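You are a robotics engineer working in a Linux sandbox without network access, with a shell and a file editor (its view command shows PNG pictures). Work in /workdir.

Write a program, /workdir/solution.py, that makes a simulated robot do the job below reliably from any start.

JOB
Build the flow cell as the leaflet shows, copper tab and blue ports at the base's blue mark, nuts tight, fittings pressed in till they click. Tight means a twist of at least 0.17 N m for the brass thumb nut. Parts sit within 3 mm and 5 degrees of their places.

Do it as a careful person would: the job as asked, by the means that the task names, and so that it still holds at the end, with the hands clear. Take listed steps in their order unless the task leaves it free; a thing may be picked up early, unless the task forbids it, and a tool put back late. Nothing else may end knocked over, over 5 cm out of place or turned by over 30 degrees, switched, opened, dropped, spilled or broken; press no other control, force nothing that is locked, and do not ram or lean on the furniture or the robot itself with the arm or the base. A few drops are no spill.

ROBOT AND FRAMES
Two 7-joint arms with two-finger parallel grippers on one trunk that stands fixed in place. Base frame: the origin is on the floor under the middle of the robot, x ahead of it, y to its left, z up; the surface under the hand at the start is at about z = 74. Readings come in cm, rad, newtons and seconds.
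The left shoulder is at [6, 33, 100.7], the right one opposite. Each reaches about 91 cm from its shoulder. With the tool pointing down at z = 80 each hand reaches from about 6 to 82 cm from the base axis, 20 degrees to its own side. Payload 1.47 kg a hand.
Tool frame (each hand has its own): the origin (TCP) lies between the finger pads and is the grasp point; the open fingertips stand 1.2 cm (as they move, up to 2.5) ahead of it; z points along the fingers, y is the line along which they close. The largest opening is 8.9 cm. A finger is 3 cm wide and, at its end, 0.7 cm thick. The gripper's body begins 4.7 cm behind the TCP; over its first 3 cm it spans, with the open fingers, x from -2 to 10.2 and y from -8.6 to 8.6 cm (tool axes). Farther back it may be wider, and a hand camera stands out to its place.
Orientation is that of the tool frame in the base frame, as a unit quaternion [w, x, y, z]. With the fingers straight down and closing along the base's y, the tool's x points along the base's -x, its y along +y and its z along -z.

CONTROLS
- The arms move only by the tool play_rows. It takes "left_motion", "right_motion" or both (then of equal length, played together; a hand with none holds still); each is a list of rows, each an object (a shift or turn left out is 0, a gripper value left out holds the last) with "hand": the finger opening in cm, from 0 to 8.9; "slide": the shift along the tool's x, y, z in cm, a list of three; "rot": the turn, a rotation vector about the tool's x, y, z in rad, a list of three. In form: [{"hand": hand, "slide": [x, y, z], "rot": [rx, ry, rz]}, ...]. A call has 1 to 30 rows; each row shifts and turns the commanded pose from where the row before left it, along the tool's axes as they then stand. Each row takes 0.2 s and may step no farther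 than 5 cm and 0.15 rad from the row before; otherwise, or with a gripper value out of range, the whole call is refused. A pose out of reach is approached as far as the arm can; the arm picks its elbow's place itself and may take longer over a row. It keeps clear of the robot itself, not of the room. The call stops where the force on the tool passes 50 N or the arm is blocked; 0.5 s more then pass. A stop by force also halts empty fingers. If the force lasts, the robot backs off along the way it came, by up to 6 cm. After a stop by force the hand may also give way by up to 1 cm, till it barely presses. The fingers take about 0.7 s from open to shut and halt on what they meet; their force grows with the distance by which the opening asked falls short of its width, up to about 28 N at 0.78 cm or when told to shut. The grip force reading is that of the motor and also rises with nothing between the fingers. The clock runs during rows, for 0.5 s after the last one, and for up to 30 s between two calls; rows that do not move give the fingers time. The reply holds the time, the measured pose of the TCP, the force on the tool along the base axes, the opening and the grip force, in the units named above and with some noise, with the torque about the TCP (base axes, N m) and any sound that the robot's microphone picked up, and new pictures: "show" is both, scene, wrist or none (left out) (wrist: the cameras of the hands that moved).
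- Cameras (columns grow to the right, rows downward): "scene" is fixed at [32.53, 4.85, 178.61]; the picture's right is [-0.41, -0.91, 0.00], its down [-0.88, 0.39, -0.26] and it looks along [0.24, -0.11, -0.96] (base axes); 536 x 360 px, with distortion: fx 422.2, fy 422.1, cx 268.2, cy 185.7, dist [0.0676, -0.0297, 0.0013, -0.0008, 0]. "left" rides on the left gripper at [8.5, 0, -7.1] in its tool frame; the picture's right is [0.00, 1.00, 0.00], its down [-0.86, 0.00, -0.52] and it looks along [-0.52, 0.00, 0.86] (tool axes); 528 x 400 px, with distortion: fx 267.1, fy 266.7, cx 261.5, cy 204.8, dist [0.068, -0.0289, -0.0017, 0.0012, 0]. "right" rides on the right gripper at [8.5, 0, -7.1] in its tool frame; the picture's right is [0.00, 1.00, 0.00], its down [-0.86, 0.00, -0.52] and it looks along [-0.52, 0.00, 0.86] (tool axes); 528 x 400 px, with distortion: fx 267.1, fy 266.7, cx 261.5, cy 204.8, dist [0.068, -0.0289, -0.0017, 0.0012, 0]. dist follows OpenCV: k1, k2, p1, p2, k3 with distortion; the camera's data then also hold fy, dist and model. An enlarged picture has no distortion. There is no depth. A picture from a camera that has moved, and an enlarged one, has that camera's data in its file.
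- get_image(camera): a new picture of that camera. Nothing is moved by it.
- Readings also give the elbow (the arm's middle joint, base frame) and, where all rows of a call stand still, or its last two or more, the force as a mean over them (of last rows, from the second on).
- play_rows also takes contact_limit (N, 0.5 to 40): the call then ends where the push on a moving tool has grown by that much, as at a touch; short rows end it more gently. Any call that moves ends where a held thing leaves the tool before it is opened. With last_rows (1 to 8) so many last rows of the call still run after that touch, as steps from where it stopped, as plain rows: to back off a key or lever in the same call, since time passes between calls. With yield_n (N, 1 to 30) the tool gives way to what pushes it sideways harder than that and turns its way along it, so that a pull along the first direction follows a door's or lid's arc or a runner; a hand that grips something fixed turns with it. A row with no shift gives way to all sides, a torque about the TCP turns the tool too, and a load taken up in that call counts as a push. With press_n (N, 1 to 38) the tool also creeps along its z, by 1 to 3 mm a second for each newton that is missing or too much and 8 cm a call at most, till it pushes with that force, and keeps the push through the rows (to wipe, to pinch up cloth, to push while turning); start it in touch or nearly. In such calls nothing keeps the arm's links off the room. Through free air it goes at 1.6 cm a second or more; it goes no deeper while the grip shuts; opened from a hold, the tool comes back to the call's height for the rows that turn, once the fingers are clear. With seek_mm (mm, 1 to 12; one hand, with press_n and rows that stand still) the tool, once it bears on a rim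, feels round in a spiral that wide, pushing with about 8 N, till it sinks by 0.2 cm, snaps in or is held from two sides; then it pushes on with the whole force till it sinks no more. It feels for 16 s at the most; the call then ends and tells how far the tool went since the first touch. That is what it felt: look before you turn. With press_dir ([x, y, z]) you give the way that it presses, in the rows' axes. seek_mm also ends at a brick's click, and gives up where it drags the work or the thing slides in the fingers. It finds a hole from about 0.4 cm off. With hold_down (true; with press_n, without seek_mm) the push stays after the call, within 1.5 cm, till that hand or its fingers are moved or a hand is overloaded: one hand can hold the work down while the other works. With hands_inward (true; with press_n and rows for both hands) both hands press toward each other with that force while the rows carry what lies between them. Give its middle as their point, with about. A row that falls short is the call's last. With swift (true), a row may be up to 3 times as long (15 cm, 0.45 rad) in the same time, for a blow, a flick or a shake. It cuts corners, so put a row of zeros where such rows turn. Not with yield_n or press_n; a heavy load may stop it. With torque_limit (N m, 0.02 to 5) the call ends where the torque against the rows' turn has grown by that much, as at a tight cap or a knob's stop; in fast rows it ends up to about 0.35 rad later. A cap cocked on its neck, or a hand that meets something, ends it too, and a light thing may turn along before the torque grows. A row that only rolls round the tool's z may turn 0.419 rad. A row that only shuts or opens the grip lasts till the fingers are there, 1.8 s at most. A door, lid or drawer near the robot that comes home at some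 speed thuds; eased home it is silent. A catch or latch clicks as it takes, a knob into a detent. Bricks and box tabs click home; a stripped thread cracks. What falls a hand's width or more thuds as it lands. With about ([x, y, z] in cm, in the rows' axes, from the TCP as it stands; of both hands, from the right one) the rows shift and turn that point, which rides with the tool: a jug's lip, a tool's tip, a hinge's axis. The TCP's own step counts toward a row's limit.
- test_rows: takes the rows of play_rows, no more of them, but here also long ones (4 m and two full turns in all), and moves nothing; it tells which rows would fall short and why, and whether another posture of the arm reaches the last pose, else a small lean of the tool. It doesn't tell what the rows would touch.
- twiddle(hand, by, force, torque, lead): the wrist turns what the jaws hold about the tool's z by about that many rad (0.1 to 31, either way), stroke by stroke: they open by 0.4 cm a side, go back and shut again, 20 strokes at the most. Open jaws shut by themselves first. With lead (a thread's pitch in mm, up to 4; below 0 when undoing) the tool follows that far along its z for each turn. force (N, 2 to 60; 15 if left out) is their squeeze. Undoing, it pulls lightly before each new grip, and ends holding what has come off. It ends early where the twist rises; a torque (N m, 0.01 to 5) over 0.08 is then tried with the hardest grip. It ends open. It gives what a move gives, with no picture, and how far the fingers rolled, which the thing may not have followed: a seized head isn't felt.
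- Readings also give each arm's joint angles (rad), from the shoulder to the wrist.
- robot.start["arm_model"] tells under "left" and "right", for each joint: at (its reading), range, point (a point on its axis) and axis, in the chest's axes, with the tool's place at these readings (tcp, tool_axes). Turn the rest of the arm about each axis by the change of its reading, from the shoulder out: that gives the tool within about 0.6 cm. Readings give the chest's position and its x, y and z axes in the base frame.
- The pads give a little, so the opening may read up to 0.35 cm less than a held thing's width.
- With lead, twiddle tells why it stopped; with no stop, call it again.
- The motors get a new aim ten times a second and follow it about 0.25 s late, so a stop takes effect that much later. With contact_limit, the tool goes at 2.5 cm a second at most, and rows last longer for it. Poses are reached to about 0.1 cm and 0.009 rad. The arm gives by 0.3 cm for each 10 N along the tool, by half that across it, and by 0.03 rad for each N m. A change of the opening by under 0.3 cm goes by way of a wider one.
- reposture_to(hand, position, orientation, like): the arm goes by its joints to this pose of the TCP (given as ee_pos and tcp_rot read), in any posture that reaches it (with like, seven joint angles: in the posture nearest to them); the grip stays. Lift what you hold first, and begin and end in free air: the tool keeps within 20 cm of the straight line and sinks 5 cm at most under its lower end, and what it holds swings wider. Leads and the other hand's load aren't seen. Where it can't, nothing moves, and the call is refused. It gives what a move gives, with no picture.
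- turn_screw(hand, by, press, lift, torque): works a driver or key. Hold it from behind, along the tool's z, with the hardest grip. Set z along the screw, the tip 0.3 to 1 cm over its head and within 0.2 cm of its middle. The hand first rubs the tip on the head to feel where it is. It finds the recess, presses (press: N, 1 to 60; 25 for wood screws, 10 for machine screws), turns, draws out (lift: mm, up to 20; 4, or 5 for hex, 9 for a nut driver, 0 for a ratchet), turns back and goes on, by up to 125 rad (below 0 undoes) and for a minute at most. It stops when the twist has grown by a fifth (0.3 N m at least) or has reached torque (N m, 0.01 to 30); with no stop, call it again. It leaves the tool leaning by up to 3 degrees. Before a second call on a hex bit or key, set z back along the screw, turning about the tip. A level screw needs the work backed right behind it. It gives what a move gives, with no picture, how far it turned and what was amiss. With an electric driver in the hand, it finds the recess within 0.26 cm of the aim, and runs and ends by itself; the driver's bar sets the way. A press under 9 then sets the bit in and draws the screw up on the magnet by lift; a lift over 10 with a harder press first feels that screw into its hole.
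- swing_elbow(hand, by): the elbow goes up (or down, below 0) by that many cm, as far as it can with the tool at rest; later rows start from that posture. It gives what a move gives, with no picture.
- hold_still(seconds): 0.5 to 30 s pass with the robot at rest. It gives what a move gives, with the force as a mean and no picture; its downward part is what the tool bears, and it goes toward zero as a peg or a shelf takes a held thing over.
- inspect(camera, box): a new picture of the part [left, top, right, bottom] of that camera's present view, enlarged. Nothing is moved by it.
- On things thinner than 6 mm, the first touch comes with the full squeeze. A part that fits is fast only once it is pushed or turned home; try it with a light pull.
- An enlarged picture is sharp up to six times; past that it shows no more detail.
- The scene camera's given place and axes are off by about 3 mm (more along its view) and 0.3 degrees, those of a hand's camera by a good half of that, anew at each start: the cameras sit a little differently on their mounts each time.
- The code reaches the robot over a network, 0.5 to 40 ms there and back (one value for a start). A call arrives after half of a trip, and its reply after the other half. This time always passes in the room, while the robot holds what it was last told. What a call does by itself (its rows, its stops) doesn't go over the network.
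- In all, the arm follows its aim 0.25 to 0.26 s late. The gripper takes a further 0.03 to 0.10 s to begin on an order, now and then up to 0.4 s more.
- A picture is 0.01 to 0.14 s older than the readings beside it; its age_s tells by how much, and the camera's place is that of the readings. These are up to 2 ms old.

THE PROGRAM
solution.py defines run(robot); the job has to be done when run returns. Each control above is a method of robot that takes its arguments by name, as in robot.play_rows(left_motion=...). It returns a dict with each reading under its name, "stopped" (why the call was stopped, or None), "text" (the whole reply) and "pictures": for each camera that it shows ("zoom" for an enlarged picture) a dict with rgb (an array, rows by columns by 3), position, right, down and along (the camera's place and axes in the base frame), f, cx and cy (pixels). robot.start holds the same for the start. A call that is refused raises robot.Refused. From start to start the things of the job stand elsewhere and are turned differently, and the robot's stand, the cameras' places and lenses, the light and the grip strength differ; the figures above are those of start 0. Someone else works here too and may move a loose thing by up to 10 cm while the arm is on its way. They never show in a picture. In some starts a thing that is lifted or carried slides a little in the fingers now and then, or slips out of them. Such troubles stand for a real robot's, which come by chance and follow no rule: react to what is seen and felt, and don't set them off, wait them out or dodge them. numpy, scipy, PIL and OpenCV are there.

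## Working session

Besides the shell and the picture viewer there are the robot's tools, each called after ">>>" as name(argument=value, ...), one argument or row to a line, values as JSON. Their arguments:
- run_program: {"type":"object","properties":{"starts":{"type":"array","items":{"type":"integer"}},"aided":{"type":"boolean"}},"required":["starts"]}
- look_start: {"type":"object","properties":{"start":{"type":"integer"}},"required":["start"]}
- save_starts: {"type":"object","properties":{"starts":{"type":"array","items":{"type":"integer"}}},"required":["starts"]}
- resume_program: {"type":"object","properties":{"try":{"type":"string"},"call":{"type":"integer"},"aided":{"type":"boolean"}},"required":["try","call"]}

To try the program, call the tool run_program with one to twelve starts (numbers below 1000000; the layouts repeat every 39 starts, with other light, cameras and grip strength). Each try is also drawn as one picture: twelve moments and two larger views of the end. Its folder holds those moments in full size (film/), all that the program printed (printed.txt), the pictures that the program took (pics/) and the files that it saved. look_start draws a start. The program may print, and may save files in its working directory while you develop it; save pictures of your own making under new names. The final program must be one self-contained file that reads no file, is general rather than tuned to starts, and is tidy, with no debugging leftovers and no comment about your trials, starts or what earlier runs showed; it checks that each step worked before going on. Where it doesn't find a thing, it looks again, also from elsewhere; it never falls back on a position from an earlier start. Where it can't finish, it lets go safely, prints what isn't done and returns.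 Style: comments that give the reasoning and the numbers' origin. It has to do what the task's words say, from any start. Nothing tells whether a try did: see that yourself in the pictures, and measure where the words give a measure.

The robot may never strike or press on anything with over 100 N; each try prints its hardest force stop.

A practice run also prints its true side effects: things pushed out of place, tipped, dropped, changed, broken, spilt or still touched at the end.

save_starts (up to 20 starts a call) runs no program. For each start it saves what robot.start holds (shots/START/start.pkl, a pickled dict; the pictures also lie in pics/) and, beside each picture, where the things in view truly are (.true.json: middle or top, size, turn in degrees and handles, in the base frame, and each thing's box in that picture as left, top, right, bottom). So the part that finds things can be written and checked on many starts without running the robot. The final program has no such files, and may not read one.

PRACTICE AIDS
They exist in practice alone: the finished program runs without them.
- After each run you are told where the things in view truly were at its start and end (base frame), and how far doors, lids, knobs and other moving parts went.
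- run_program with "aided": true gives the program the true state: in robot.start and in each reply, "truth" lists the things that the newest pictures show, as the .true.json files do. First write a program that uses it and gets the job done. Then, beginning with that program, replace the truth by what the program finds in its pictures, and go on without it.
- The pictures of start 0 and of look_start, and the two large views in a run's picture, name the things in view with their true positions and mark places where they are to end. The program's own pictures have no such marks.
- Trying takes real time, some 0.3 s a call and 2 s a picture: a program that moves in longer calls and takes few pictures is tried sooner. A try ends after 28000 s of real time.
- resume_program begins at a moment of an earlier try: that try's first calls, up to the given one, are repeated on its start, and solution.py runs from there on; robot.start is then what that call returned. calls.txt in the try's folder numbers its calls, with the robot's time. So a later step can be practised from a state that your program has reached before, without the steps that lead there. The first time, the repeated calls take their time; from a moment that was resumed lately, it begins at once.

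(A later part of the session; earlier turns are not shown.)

```bash
cd /workdir; ls; wc -l src/*.py; cat src/p6_job.py
```

```text
__pycache__
data
dev
pics
runs
shots
solution.py
src
src_021
start0
tools
  313 src/p1_shapes.py
  233 src/p2_vision.py
  240 src/p3_finding.py
  267 src/p4_arm.py
  149 src/p5_plan.py
  521 src/p6_job.py
 1723 total


# ---------------------------------------------------------------------------------------------
# The job
# ---------------------------------------------------------------------------------------------

# Camera places 44 cm over the bench and the tool's pitch there; each picture covers 52 x 40 cm.
STATIONS = [(44, -33, 15), (60, -31, 15), (72, -32, 24), (68, 5, 22), (58, 6, 15), (44, 5, 15)]
HOVER = 84.2      # a part's foot, when it is measured over the cell: clear of rods and fittings
GRAZE = -0.1      # the gap still taken once a plan is under way; it is within a picture's error
PITCH = 0.1       # of the M6 rods' thread
TORQUE = 0.22     # N m; 0.17 is asked for, and the wrist reads torques to about 0.03


class Job:
    def __init__(self, robot):
        self.right = Arm(robot, 'right', pose(36, -28, 102) @ tool(0))
        self.left = Arm(robot, 'left', pose(25, 42, 105) @ tool(-30 * DEG))
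        self.room, self.slots, self.loose, self.base, self.grey = {}, [], [], None, None
        self.built = []  # the parts in the cell, with their poses in the base's frame
        self.parts = [kind for kind, _ in LAYERS] + [NUT] * 4 + [FITTINGS[c] for c, _, _ in PORTS]
        self.surveys, self.in_doubt = 0, True

    # ----- what stands where -----

    def cell(self):
        if self.base is None:
            return []
        return [Thing(BASE, self.base)] + [Thing(t.kind, self.base @ t.T) for t in self.built]

    def things(self, but=None):
        return [t for t in [*self.room.values(), *self.slots, *self.cell(), *self.loose] if t is not but]

    def park(self, arm):
        if apart(arm.T, arm.rest) > 2 and not arm.go([arm.rest], blocks_of(self.things())):
            raise Trouble(f'the {arm.name} arm has no free way to its place of rest')

    def use(self, arm):
        """Takes the other arm out of this one's way."""
        self.park(self.left if arm is self.right else self.right)

    def go(self, arm, poses):
        self.use(arm)
        return arm.go(poses, blocks_of(self.things()))

    def overview(self, arm, stations):
        """Pictures from high up; in each survey they are taken from somewhat different places."""
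        views, (shift, yaw) = [], [(-3, -15 * DEG), (0, 0), (3, 20 * DEG)][self.surveys % 3]
        arm.rise()
        arm.grip(8.9)
        for x, y, pitch in stations:
            if self.go(arm, [pose(x + shift, y + aside, 118) @ tool(yaw, pitch * DEG) @ pose(-8.5, 0, 7.1)
                             for aside in (0, 4, 8, 12)]):
                views.append(arm.picture([99, 0, 429, 250]))  # the part that the fingers leave free
        if not views:
            raise Trouble('no place was found to look from')
        return views

    def find_fixture(self, kind, search):
        found = search()
        if not found:
            raise Trouble(f'the {kind.name} was not found')
        self.room[kind] = max(found, key=lambda thing: thing.score)

    def study_base(self, views):
        """Looks at the base from all sides, to place it exactly and to find its blue mark.  As
        long as it is bare, it also shows how the camera sits on its mount."""
        arm, close = self.right, []
        corners = place(self.base, patch(0, 0, 4.2, (6.5, 4.7, 4.2)))
        for side in heading(self.base) + np.arange(4) * np.pi / 2:
            if self.go(arm, [pose(*self.base[:2, 3], TABLE + 3, side + turn * DEG)
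                             @ pose(25 * np.sin(slant * DEG), 0, 25 * np.cos(slant * DEG))
                             @ tool(0, pitch * DEG) @ pose(-8.5, 0, 7.1)
                             for turn in (0, 25, -25, 45, -45) for slant, pitch in ((38, 0), (28, 14), (22, 24))]):
                close.append(arm.look(corners))
        finder = Finder(close + views, self.grey, self.cell()[1:])
        self.base = finder.again(Thing(BASE, self.base), level_spread(0.3, 0.02)).T
        if not self.built:
            self.base, arm.mount, _ = fit_mount(finder.views, BASE.shape, self.base, arm.mount)
        turned = self.base @ pose(yaw=np.pi)
        marks = [finder.blue_mark(T) for T in (self.base, turned)]
        if max(mark or 0 for mark in marks) < 0.15:
            raise Trouble("the base's blue mark was not seen")
        self.base = self.base if (marks[0] or 0) > (marks[1] or 0) else turned

    def find_cell(self, views):
        finder = Finder(views, self.grey, self.room.values())
        if self.base is not None:
            near = Finder(views, self.grey, self.cell()[1:]).again(self.cell()[0], level_spread(0.3, 0.03))
            if near.score > 0.45 and apart(near.T, self.base) < 0.3:
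                return
        if any(thing.kind is END_PLATE for thing in self.built):
            found = finder.end_plates(TABLE + LAYERS[-1][1])
        else:
            found = finder.level_things(BASE, TABLE, 4)
        if not found:
            raise Trouble('the base was not found')
        self.base = at_height(max(found, key=lambda thing: thing.score).T, TABLE)
        try:
            self.study_base(views)
        except Trouble:
            self.base = None
            raise

    def survey(self):
        """Finds the room, the cell and all parts that are still to be built in."""
        self.surveys += 1
        if WALL not in self.room:  # the elbow works close to it; tipping the hand is safe before that
            arm = self.right
            arm.slide(pose(*arm.T[:3, 3]) @ step(turn=(-15 * DEG, 0, 0)) @ tool(np.pi - 0.2 * (self.surveys - 1)))
            self.find_fixture(WALL, Finder([arm.picture([0, 0, *PICTURE])], None).wall)
        views = self.overview(self.right, STATIONS)
        if APPARATUS not in self.room:
            # Most of what the pictures show is bench.
            self.grey = np.median(np.concatenate([v.rgb[::4, ::4].reshape(-1, 3) for v in views]), axis=0)
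            self.find_fixture(WALL, Finder(views, self.grey).wall)
            self.find_fixture(LEAFLET, Finder(views, self.grey).leaflet)
            self.find_fixture(APPARATUS, Finder(self.overview(self.left, [(63, 20, 24)]), self.grey).apparatus)
        self.find_cell(views)
        finder = Finder(views, self.grey, [t for t in self.room.values() if t.kind is not HOLDER] + self.cell())
        wanted, self.loose = self.parts[len(self.built):], []

        def seek(kinds, search):
            missing = [kind for kind in wanted if kind in kinds]
            for thing in finder.keep(search(), missing) if missing else []:
                wanted.remove(thing.kind)
                self.loose.append(thing)

        seek([END_PLATE], lambda: finder.end_plates(TABLE))
        seek(PLATES, lambda: finder.plates(TABLE + RAIL_TOP) + (finder.plates(TABLE) if self.slots else []))
        if not self.slots and self.loose:
            self.slots = [Thing(SLOT, at_height(t.T, TABLE)) for t in self.loose if t.kind in PLATES]
        finder.known += self.slots
        holders = [holder for holder in finder.level_things(HOLDER, TABLE, 8) if holder.score > 0.6]
        self.room.update({HOLDER: holder for holder in finder.keep(holders, [HOLDER])})
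        seek([FELT], lambda: finder.felts(TABLE))
        for kind in (NUT, *FITTINGS.values()):
            seek([kind], lambda: finder.round_things(kind))
        self.in_doubt = False

    def look_at(self, arm, *things):
        """A finder on a close picture of some things, in which all the others may hide them."""
        points = np.concatenate([place(t.T, t.kind.shape.edges[:, 0]) for t in things])
        view = arm.look(np.r_[points + [0.8, 0.8, 0], points - [0.8, 0.8, 0]])
        return Finder([view], self.grey)

    def measure(self, finder, thing, spread, arm=None):
        """A thing's pose and score in a close picture, with the others as what may hide it."""
        finder.known = [t for t in self.things() if t.kind is not thing.kind or apart(t.T, thing.T) > 0.01
                        or abs(t.T[2, 3] - thing.T[2, 3]) > 0.01]
        if arm and arm.load:
            finder.known.append(Thing(arm.load.kind, arm.T @ arm.load.T))
        return finder.again(thing, np.asarray(spread, float))

    def measure_cell(self, finder):
        base = self.measure(finder, self.cell()[0], level_spread(0.15, 0.015), self.right)
        if base.score < 0.35:
            raise Trouble('the base is not where it was')
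        self.base = base.T

    def measure_load(self, finder, arm):
        """Measures the part in the fingers, and tells whether it has slid there; the pads leave it
        three ways to move.  A small part's size says little about its distance from the camera,
        so it is taken to sit where it was grasped, or straight below, while the picture allows."""
        held = Thing(arm.load.kind, arm.T @ arm.load.T)
        sideways = 0.03 if held.kind in SMALL else 0.12
        near, far = (self.measure(finder, held, [x, 0.06, z, 0.005, turn, 0.005])
                     for x, z, turn in ((sideways, 0.12, 0.02), (0.6, 0.6, 0.2)))
        best = far if far.score > near.score + 0.15 else near
        if best.score < 0.35:
            raise Trouble(f'the {held.kind.name} does not sit in the fingers as it should')
        arm.load.T = inverse(arm.T) @ best.T
        return best is far or np.linalg.norm(difference(held.T, best.T)[:3]) > 0.3

    # ----- taking and setting down -----

    def choose(self, kind, targets):
        """A part, an arm, a grasp, and where to set it down first if it can't go straight in."""
        arms, shoulder = [self.right, self.left], pose(*self.right.chain.points[0])
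        things = sorted((t for t in self.loose if t.kind is kind), key=lambda t: apart(t.T, shoulder))
        if not things:
            raise Trouble(f'no {kind.name} was found')
        planners = [Planner(self.things(but=thing)) for thing in things]
        for thing, planner in zip(things, planners):
            way = not is_lying(thing) and planner.transfer(thing, targets, arms[:1], DIRECT)
            if way:
                return thing, *way, None
        for thing, planner in zip(things, planners):
            way = planner.detour(thing, targets, self.slots, arms)
            if way:
                return thing, *way
        raise Trouble(f'there is no room to grasp the {kind.name}')

    def come_over(self, arm, T, opening, but=None):
        """Goes to the height of travel over a tool pose, in a posture that is good down there."""
        self.use(arm)
        angles = Planner(self.things(but), GRAZE).rate(arm, T, opening)[1]
        if angles is None:
            raise Trouble(f'the {arm.name} hand has no room at {T[:3, 3].round()}')
        way = difference(arm.T, at_height(T, arm.T[2, 3]))
        there = np.abs(way * [1, 1, 1, 10, 10, 10]).max() < 1 and np.abs(angles - arm.angles).max() < 0.4
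        if not there and not arm.travel(at_height(T, max(TRAVEL, T[2, 3])), angles, blocks_of(self.things())):
            raise Trouble(f'the {arm.name} arm has no free way to {T[:3, 3].round()}')

    def come_down(self, arm, T):
        arm.slide(raised(T, 3.5))
        if arm.slide(T, pace=0.35, guard=5) and arm.T[2, 3] > T[2, 3] + 0.2:
            raise Trouble(f'the {arm.name} hand met something on its way down')

    def pick(self, arm, thing, grasp):
        kind, width = thing.kind, span(thing.kind, inverse(grasp) @ thing.T)
        self.come_down(arm, grasp)
        arm.grip(width - 0.8)  # gives the full squeeze, and leaves a sign if the part is lost
        if abs(arm.opening - width) > 0.35:
            raise Trouble(f'the fingers closed to {arm.opening} cm on the {kind.name}')
        hold = inverse(arm.T) @ thing.T
        if not kind.period and not is_lying(thing):  # turn its frame so that y is the closing line
            hold = hold @ pose(yaw=heading(arm.T) - heading(thing.T))
        hold[1, 3] = 0  # the fingers have centred it
        arm.load, arm.span = Thing(kind, hold), width
        self.loose.remove(thing)
        arm.slide(raised(arm.T, 1.2), pace=0.3)
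        arm.rise()

    def take(self, kind, targets):
        """Ends with a part in the right hand, held so that it can be put at one of the targets."""
        for _ in range(8):
            thing, arm, grasp, stopover = self.choose(kind, targets)
            opening = opening_for(kind, inverse(grasp) @ thing.T)
            self.come_over(arm, grasp, opening, but=thing)
            roomy = Planner(self.things(but=thing), 0.3).rate(arm, grasp, opening + 0.5)[0] < np.inf
            arm.grip(opening + 0.5 * roomy)
            spread = [0.05, 0.3, 0.3, 0.1, 0.05, 0] if is_lying(thing) else level_spread(0.35, 0.05)
            seen = self.measure(self.look_at(arm, thing), thing, spread)
            if seen.score < 0.4:
                raise Trouble(f'the {kind.name} is not where it was')
            moved, thing.T = seen.T @ inverse(thing.T), seen.T
            grasp, planned = moved @ grasp, grasp
            if apart(grasp, planned) < 0.7 and hand_gap(grasp, arm.opening, blocks_of(self.things(thing))) > 0:
                self.pick(arm, thing, grasp)
                if stopover is None:
                    return
                self.set_down(arm, stopover)
        raise Trouble(f'the {kind.name} could not be brought within reach')

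    def carry_over(self, arm, targets):
        """Carries the load over the best of some targets, which it returns."""
        target = Planner(self.things(), GRAZE).put(arm, arm.load.kind, arm.load.T, targets)
        if target is None:
            raise Trouble(f'the {arm.load.kind.name} cannot be put down as it is held')
        self.come_over(arm, target @ inverse(arm.load.T), opening_for(arm.load.kind, arm.load.T, letting_go=True))
        return target

    def let_go(self, arm):
        held, arm.load = arm.load, None
        arm.grip(opening_for(held.kind, held.T, letting_go=True))
        arm.slide(raised(arm.T, 2.5), pace=0.5)
        arm.rise()

    def set_down(self, arm, targets):
        target = self.carry_over(arm, targets)
        self.measure_load(self.look_at(arm, Thing(arm.load.kind, arm.T @ arm.load.T)), arm)
        put = target @ inverse(arm.load.T)
        arm.slide(raised(put, 3))
        if not arm.slide(raised(put, 0.7), pace=0.4, guard=4):
            arm.slide(raised(put, -0.5), pace=0.07, guard=2.5)
        self.loose.append(Thing(arm.load.kind, target))
        self.let_go(arm)

    # ----- the leaflet's steps -----

    def draw_base_near(self):
        """Nuts are turned with the fingers straight down.  If a rod stands too far out for that,
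        the base is drawn nearer by its pins, as little as will do."""
        arm = self.right

        def reach(T):
            return max(apart(T @ pose(x, y), pose(*arm.chain.points[0])) for x, y in RODS)

        if reach(self.base) < UPRIGHT_REACH + 0.5:
            return
        goal = nearer_place(self.base, reach, [*self.room.values(), *self.slots], self.loose)
        planner = Planner(self.things())
        grasp = min((self.base @ grasp_pose((0, 0, BASE.tips + 1), BASE.tips, yaw, 0, BASE.width)
                     for yaw in (np.pi / 2, -np.pi / 2)), key=lambda T: planner.rate(arm, T, 7.6)[0])
        self.come_over(arm, grasp, 7.6)
        arm.grip(7.6)
        hold = inverse(grasp) @ self.base
        self.measure_cell(self.look_at(arm, self.cell()[0]))
        self.come_down(arm, self.base @ inverse(hold))
        arm.grip(BASE.width - 0.8)
        arm.slide(goal @ inverse(hold), pace=0.2, give=25)
        self.base = pose(*(arm.T @ hold)[:2, 3], TABLE, heading(arm.T @ hold))
        arm.grip(7.6)
        arm.rise()
        self.measure_cell(self.look_at(arm, self.cell()[0]))
        if reach(self.base) > UPRIGHT_REACH + 0.5:
            raise Trouble('the base did not follow the hand')

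    def aim(self, spot):
        """Holds the load over its spot in the cell, measures both in one picture, and returns the
        tool pose that seats it."""
        arm, kind = self.right, self.right.load.kind
        spot = inverse(self.base) @ self.carry_over(arm, kind.alike(self.base @ spot))
        arm.slide(at_height(self.base @ spot, HOVER) @ inverse(arm.load.T))
        finder = self.look_at(arm, self.cell()[0], Thing(kind, arm.T @ arm.load.T))
        slid = self.measure_load(finder, arm)
        self.measure_cell(finder)
        put = self.base @ spot @ inverse(arm.load.T)
        if kind in FITTINGS.values():  # the ports are in the end plate, which has play on the rods
            plate = self.cell()[len(LAYERS)]
            put = self.measure(finder, plate, level_spread(0.07, 0.01), arm).T @ inverse(plate.T) @ put
        gap = hand_gap(put, opening_for(kind, arm.load.T, letting_go=True), blocks_of(self.things()))
        if gap < GRAZE or slid and kind in SMALL:
            raise Trouble(f'the {kind.name} has slid in the fingers')
        return put

    def lower(self, put, entry):
        """Lowers the load until it bears, slowly from where it may first touch (entry: how far
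        over its seat that is).  Returns how far short of the seat it came to rest."""
        arm, start = self.right, raised(put, entry + 0.3)
        arm.slide(at_height(put, arm.T[2, 3]), pace=0.3)
        if not arm.slide(start, pace=0.5, guard=5):
            for _ in range(2):
                if apart(arm.T, start) > 0.07:
                    arm.slide(start)
            # The tapers of pins and holes take up what is left of the error, if the arm gives way.
            if not self.sink(put[2, 3] + max(entry - 0.7, -0.35), 0.1) and entry > 0.35:
                self.sink(put[2, 3] - 0.35, 0.2)
        return arm.T[2, 3] - put[2, 3]

    def settle(self, put):
        """A part that has stopped on a taper goes on once the arm has given way."""
        for _ in range(3):
            before = self.right.T[2, 3]
            self.sink(put[2, 3] - 0.35, 0.1)
            if self.right.T[2, 3] > before - 0.08:
                break
        return self.right.T[2, 3] - put[2, 3]

    def sink(self, z, pace):
        return self.right.slide(at_height(self.right.T, z), pace, guard=10, give=2)

    def press(self, force, **options):
        arm = self.right
        arm.play([{}] * 6, press_n=force, press_dir=(-arm.T[2, :3]).tolist(), **options)

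    def build_in(self, kind, spot, seat):
        """Takes a part and brings it to its spot in the cell; seat does the last centimetres
        and tells whether that worked."""
        self.take(kind, kind.alike(self.base @ spot))
        for attempt in range(4):
            if seat(self.aim(spot), attempt):
                self.built.append(Thing(kind, spot))
                self.let_go(self.right)
                return
            self.right.slide(raised(self.right.T, 1), pace=0.3)
            self.right.rise(TRAVEL - 3)
        raise Trouble(f'the {kind.name} does not go into its place')

    def check_last(self):
        """Looks whether the part that was built in last has stayed there."""
        part = self.cell()[-1]
        finder = self.look_at(self.right, self.cell()[0], part)
        self.measure_cell(finder)
        seen = self.measure(finder, part, [0.06, 0.06, 0.2, 0, 0, 0.01])
        if seen.score < 0.3:
            self.built.pop()
            raise Trouble(f'the {part.kind.name} is not in its place')

    def stack(self, kind, foot):
        entry = {FELT: 0.6, END_PLATE: ROD_TOP - foot}.get(kind, PIN_TOP - foot)

        def seat(put, attempt):
            # Fingertips that reach round a thin plate come to rest on the layer below it.
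            tips = place(put, hand_points(kind.width)[0])[:, 2].min()
            allowed = 0.15 + max(TABLE + foot - tips, 0)
            if self.lower(put, entry) > allowed and self.settle(put) > allowed and attempt:
                self.press(6, seek_mm=2)
                self.sink(put[2, 3] - 0.35, 0.2)
            return -0.25 < self.right.T[2, 3] - put[2, 3] < allowed

        self.build_in(kind, pose(z=foot), seat)
        self.check_last()

    def start_nut(self, x, y):
        """Sets a nut on its rod, where it sinks by 0.7 cm until the threads meet."""
        def seat(put, attempt):
            if self.lower(put, 0.7) > 0.1 and self.settle(put) > 0.25 and attempt:
                self.press(6, seek_mm=2)
                self.settle(put)
            return abs(self.right.T[2, 3] - put[2, 3]) < 0.25

        self.build_in(NUT, pose(x, y, ROD_TOP - 0.7), seat)

    def measure_nut(self, nut):
        """Comes over a nut on its rod.  Returns the tool's pose on it, relative to the base, and
        the gap under the nut (None if it is not there)."""
        arm, planner = self.right, Planner(self.things(), GRAZE)
        on_rod = Thing(NUT, self.base @ nut.T)
        grasp = min(grasps(on_rod, 0), key=lambda T: planner.rate(arm, T, 3.6)[0])
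        self.come_over(arm, grasp, 3.6)
        hold = inverse(grasp) @ on_rod.T
        finder = self.look_at(arm, self.cell()[0], on_rod)
        self.measure_cell(finder)
        seen = self.measure(finder, Thing(NUT, self.base @ nut.T), [0.02, 0.02, 0.4, 0, 0, 0])
        if seen.score < 0.3:
            return None, None
        nut.T[2, 3] = max(seen.T[2, 3] - TABLE, CELL_TOP)
        return self.base @ nut.T @ inverse(hold), nut.T[2, 3] - CELL_TOP

    def turn_nut(self, grasp, by):
        """Returns how far the fingers turned, and whether the torque was reached."""
        arm = self.right
        arm.grip(3.6)
        self.come_down(arm, grasp)
        arm.call('twiddle', hand='right', by=float(by), lead=10 * PITCH, torque=TORQUE)
        rolled, tight = float(re.search(r'rolled: (\S+)', arm.text)[1]), 'torque asked' in arm.text
        arm.slide(raised(arm.T, 2.5), pace=0.5)
        arm.rise()
        return rolled, tight

    def screw_on(self, index, x, y):
        """Runs a nut down to just over the end plate.  The rods stand outside the stack, so a nut
        that pressed now would tip the plate up over the other rods' threads."""
        if len(self.built) == index:
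            self.start_nut(x, y)
        for _ in range(5):
            grasp, gap = self.measure_nut(self.built[index])
            if gap is None:
                self.built.pop()
                raise Trouble('the nut is not on its rod')
            if gap < 0.22:
                return
            if self.turn_nut(grasp, min((gap - 0.13) / PITCH * 2 * np.pi, 31))[1]:
                raise Trouble('the nut turns hard before it is down')
        raise Trouble('the nut does not run down its thread')

    def tighten(self):
        """Tightens crosswise.  Each nut relieves the others, so it goes round until none yields."""
        nuts, firm = [thing for thing in self.built if thing.kind is NUT], 0
        for nut in itertools.islice(itertools.cycle(nuts), 20):
            grasp, gap = self.measure_nut(nut)
            if gap is None:
                raise Trouble('a nut is not seen on its rod')
            rolled, tight = self.turn_nut(grasp, 31)
            firm = 0 if not tight or gap > 0.3 else firm + 1 if rolled < 0.3 else 1
            if firm == len(nuts):
                return
        raise Trouble('the nuts do not get tight')

    def press_in(self, colour, x, y):
        arm = self.right

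        def latched():
            return arm.sounds[-1:] in (['snap'], ['click'])

        def seat(put, attempt):
            arm.sounds = []
            if self.lower(put, BODY[0]) > 0.1 and not latched():
                self.settle(put)
            for force in (6, 10, 16):
                if not latched():
                    on_rim = arm.T[2, 3] - put[2, 3] > 0.6 and force > 6
                    self.press(force, **({'seek_mm': 2} if on_rim else {}))
            return latched()

        self.build_in(FITTINGS[colour], pose(x, y, CELL_TOP - BODY[0]), seat)
        self.check_last()

    # ----- the whole -----

    def get_clear(self):
        """Sets down what the hands hold, and lifts them."""
        for arm in (self.right, self.left):
            if arm.load:
                arm.rise()
                held = Thing(arm.load.kind, arm.T @ arm.load.T)
                places = itertools.islice(Planner(self.things()).free_places(held, self.slots), 6)
                self.set_down(arm, [T for spot in places for T in held.kind.alike(spot)])
            if arm.T[2, 3] < TRAVEL - 3:
                arm.grip(arm.opening + 1.0)
            arm.rise()

    def attempt(self, action):
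        """Does a step; after a mishap it gets clear, looks at everything anew and tries again."""
        for _ in range(5):
            try:
                if self.in_doubt:
                    self.get_clear()
                    self.survey()
                action()
                return True
            except Trouble as trouble:
                print(f'{trouble}; looking again')
                self.in_doubt = True
        return False

    def steps(self):
        bind = functools.partial
        yield 'bring the base within reach', self.draw_base_near
        for kind, foot in LAYERS:
            yield f'stack the {kind.name}', bind(self.stack, kind, foot)
        for i, (x, y) in enumerate(RODS):
            yield f'screw on nut {i + 1}', bind(self.screw_on, len(LAYERS) + i, x, y)
        yield 'tighten the nuts', self.tighten
        for colour, x, y in PORTS:
            yield f'press in a {colour} fitting', bind(self.press_in, colour, x, y)


def run(robot):
    job = Job(robot)
    steps = list(job.steps())
    while steps and job.attempt(steps[0][1]):
        steps.pop(0)
    try:
        job.get_clear()
        job.park(job.right)
    except Trouble as trouble:
        print(trouble)
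    print('Not done: ' + '; '.join(name for name, _ in steps) if steps else 'The cell is built.')
```

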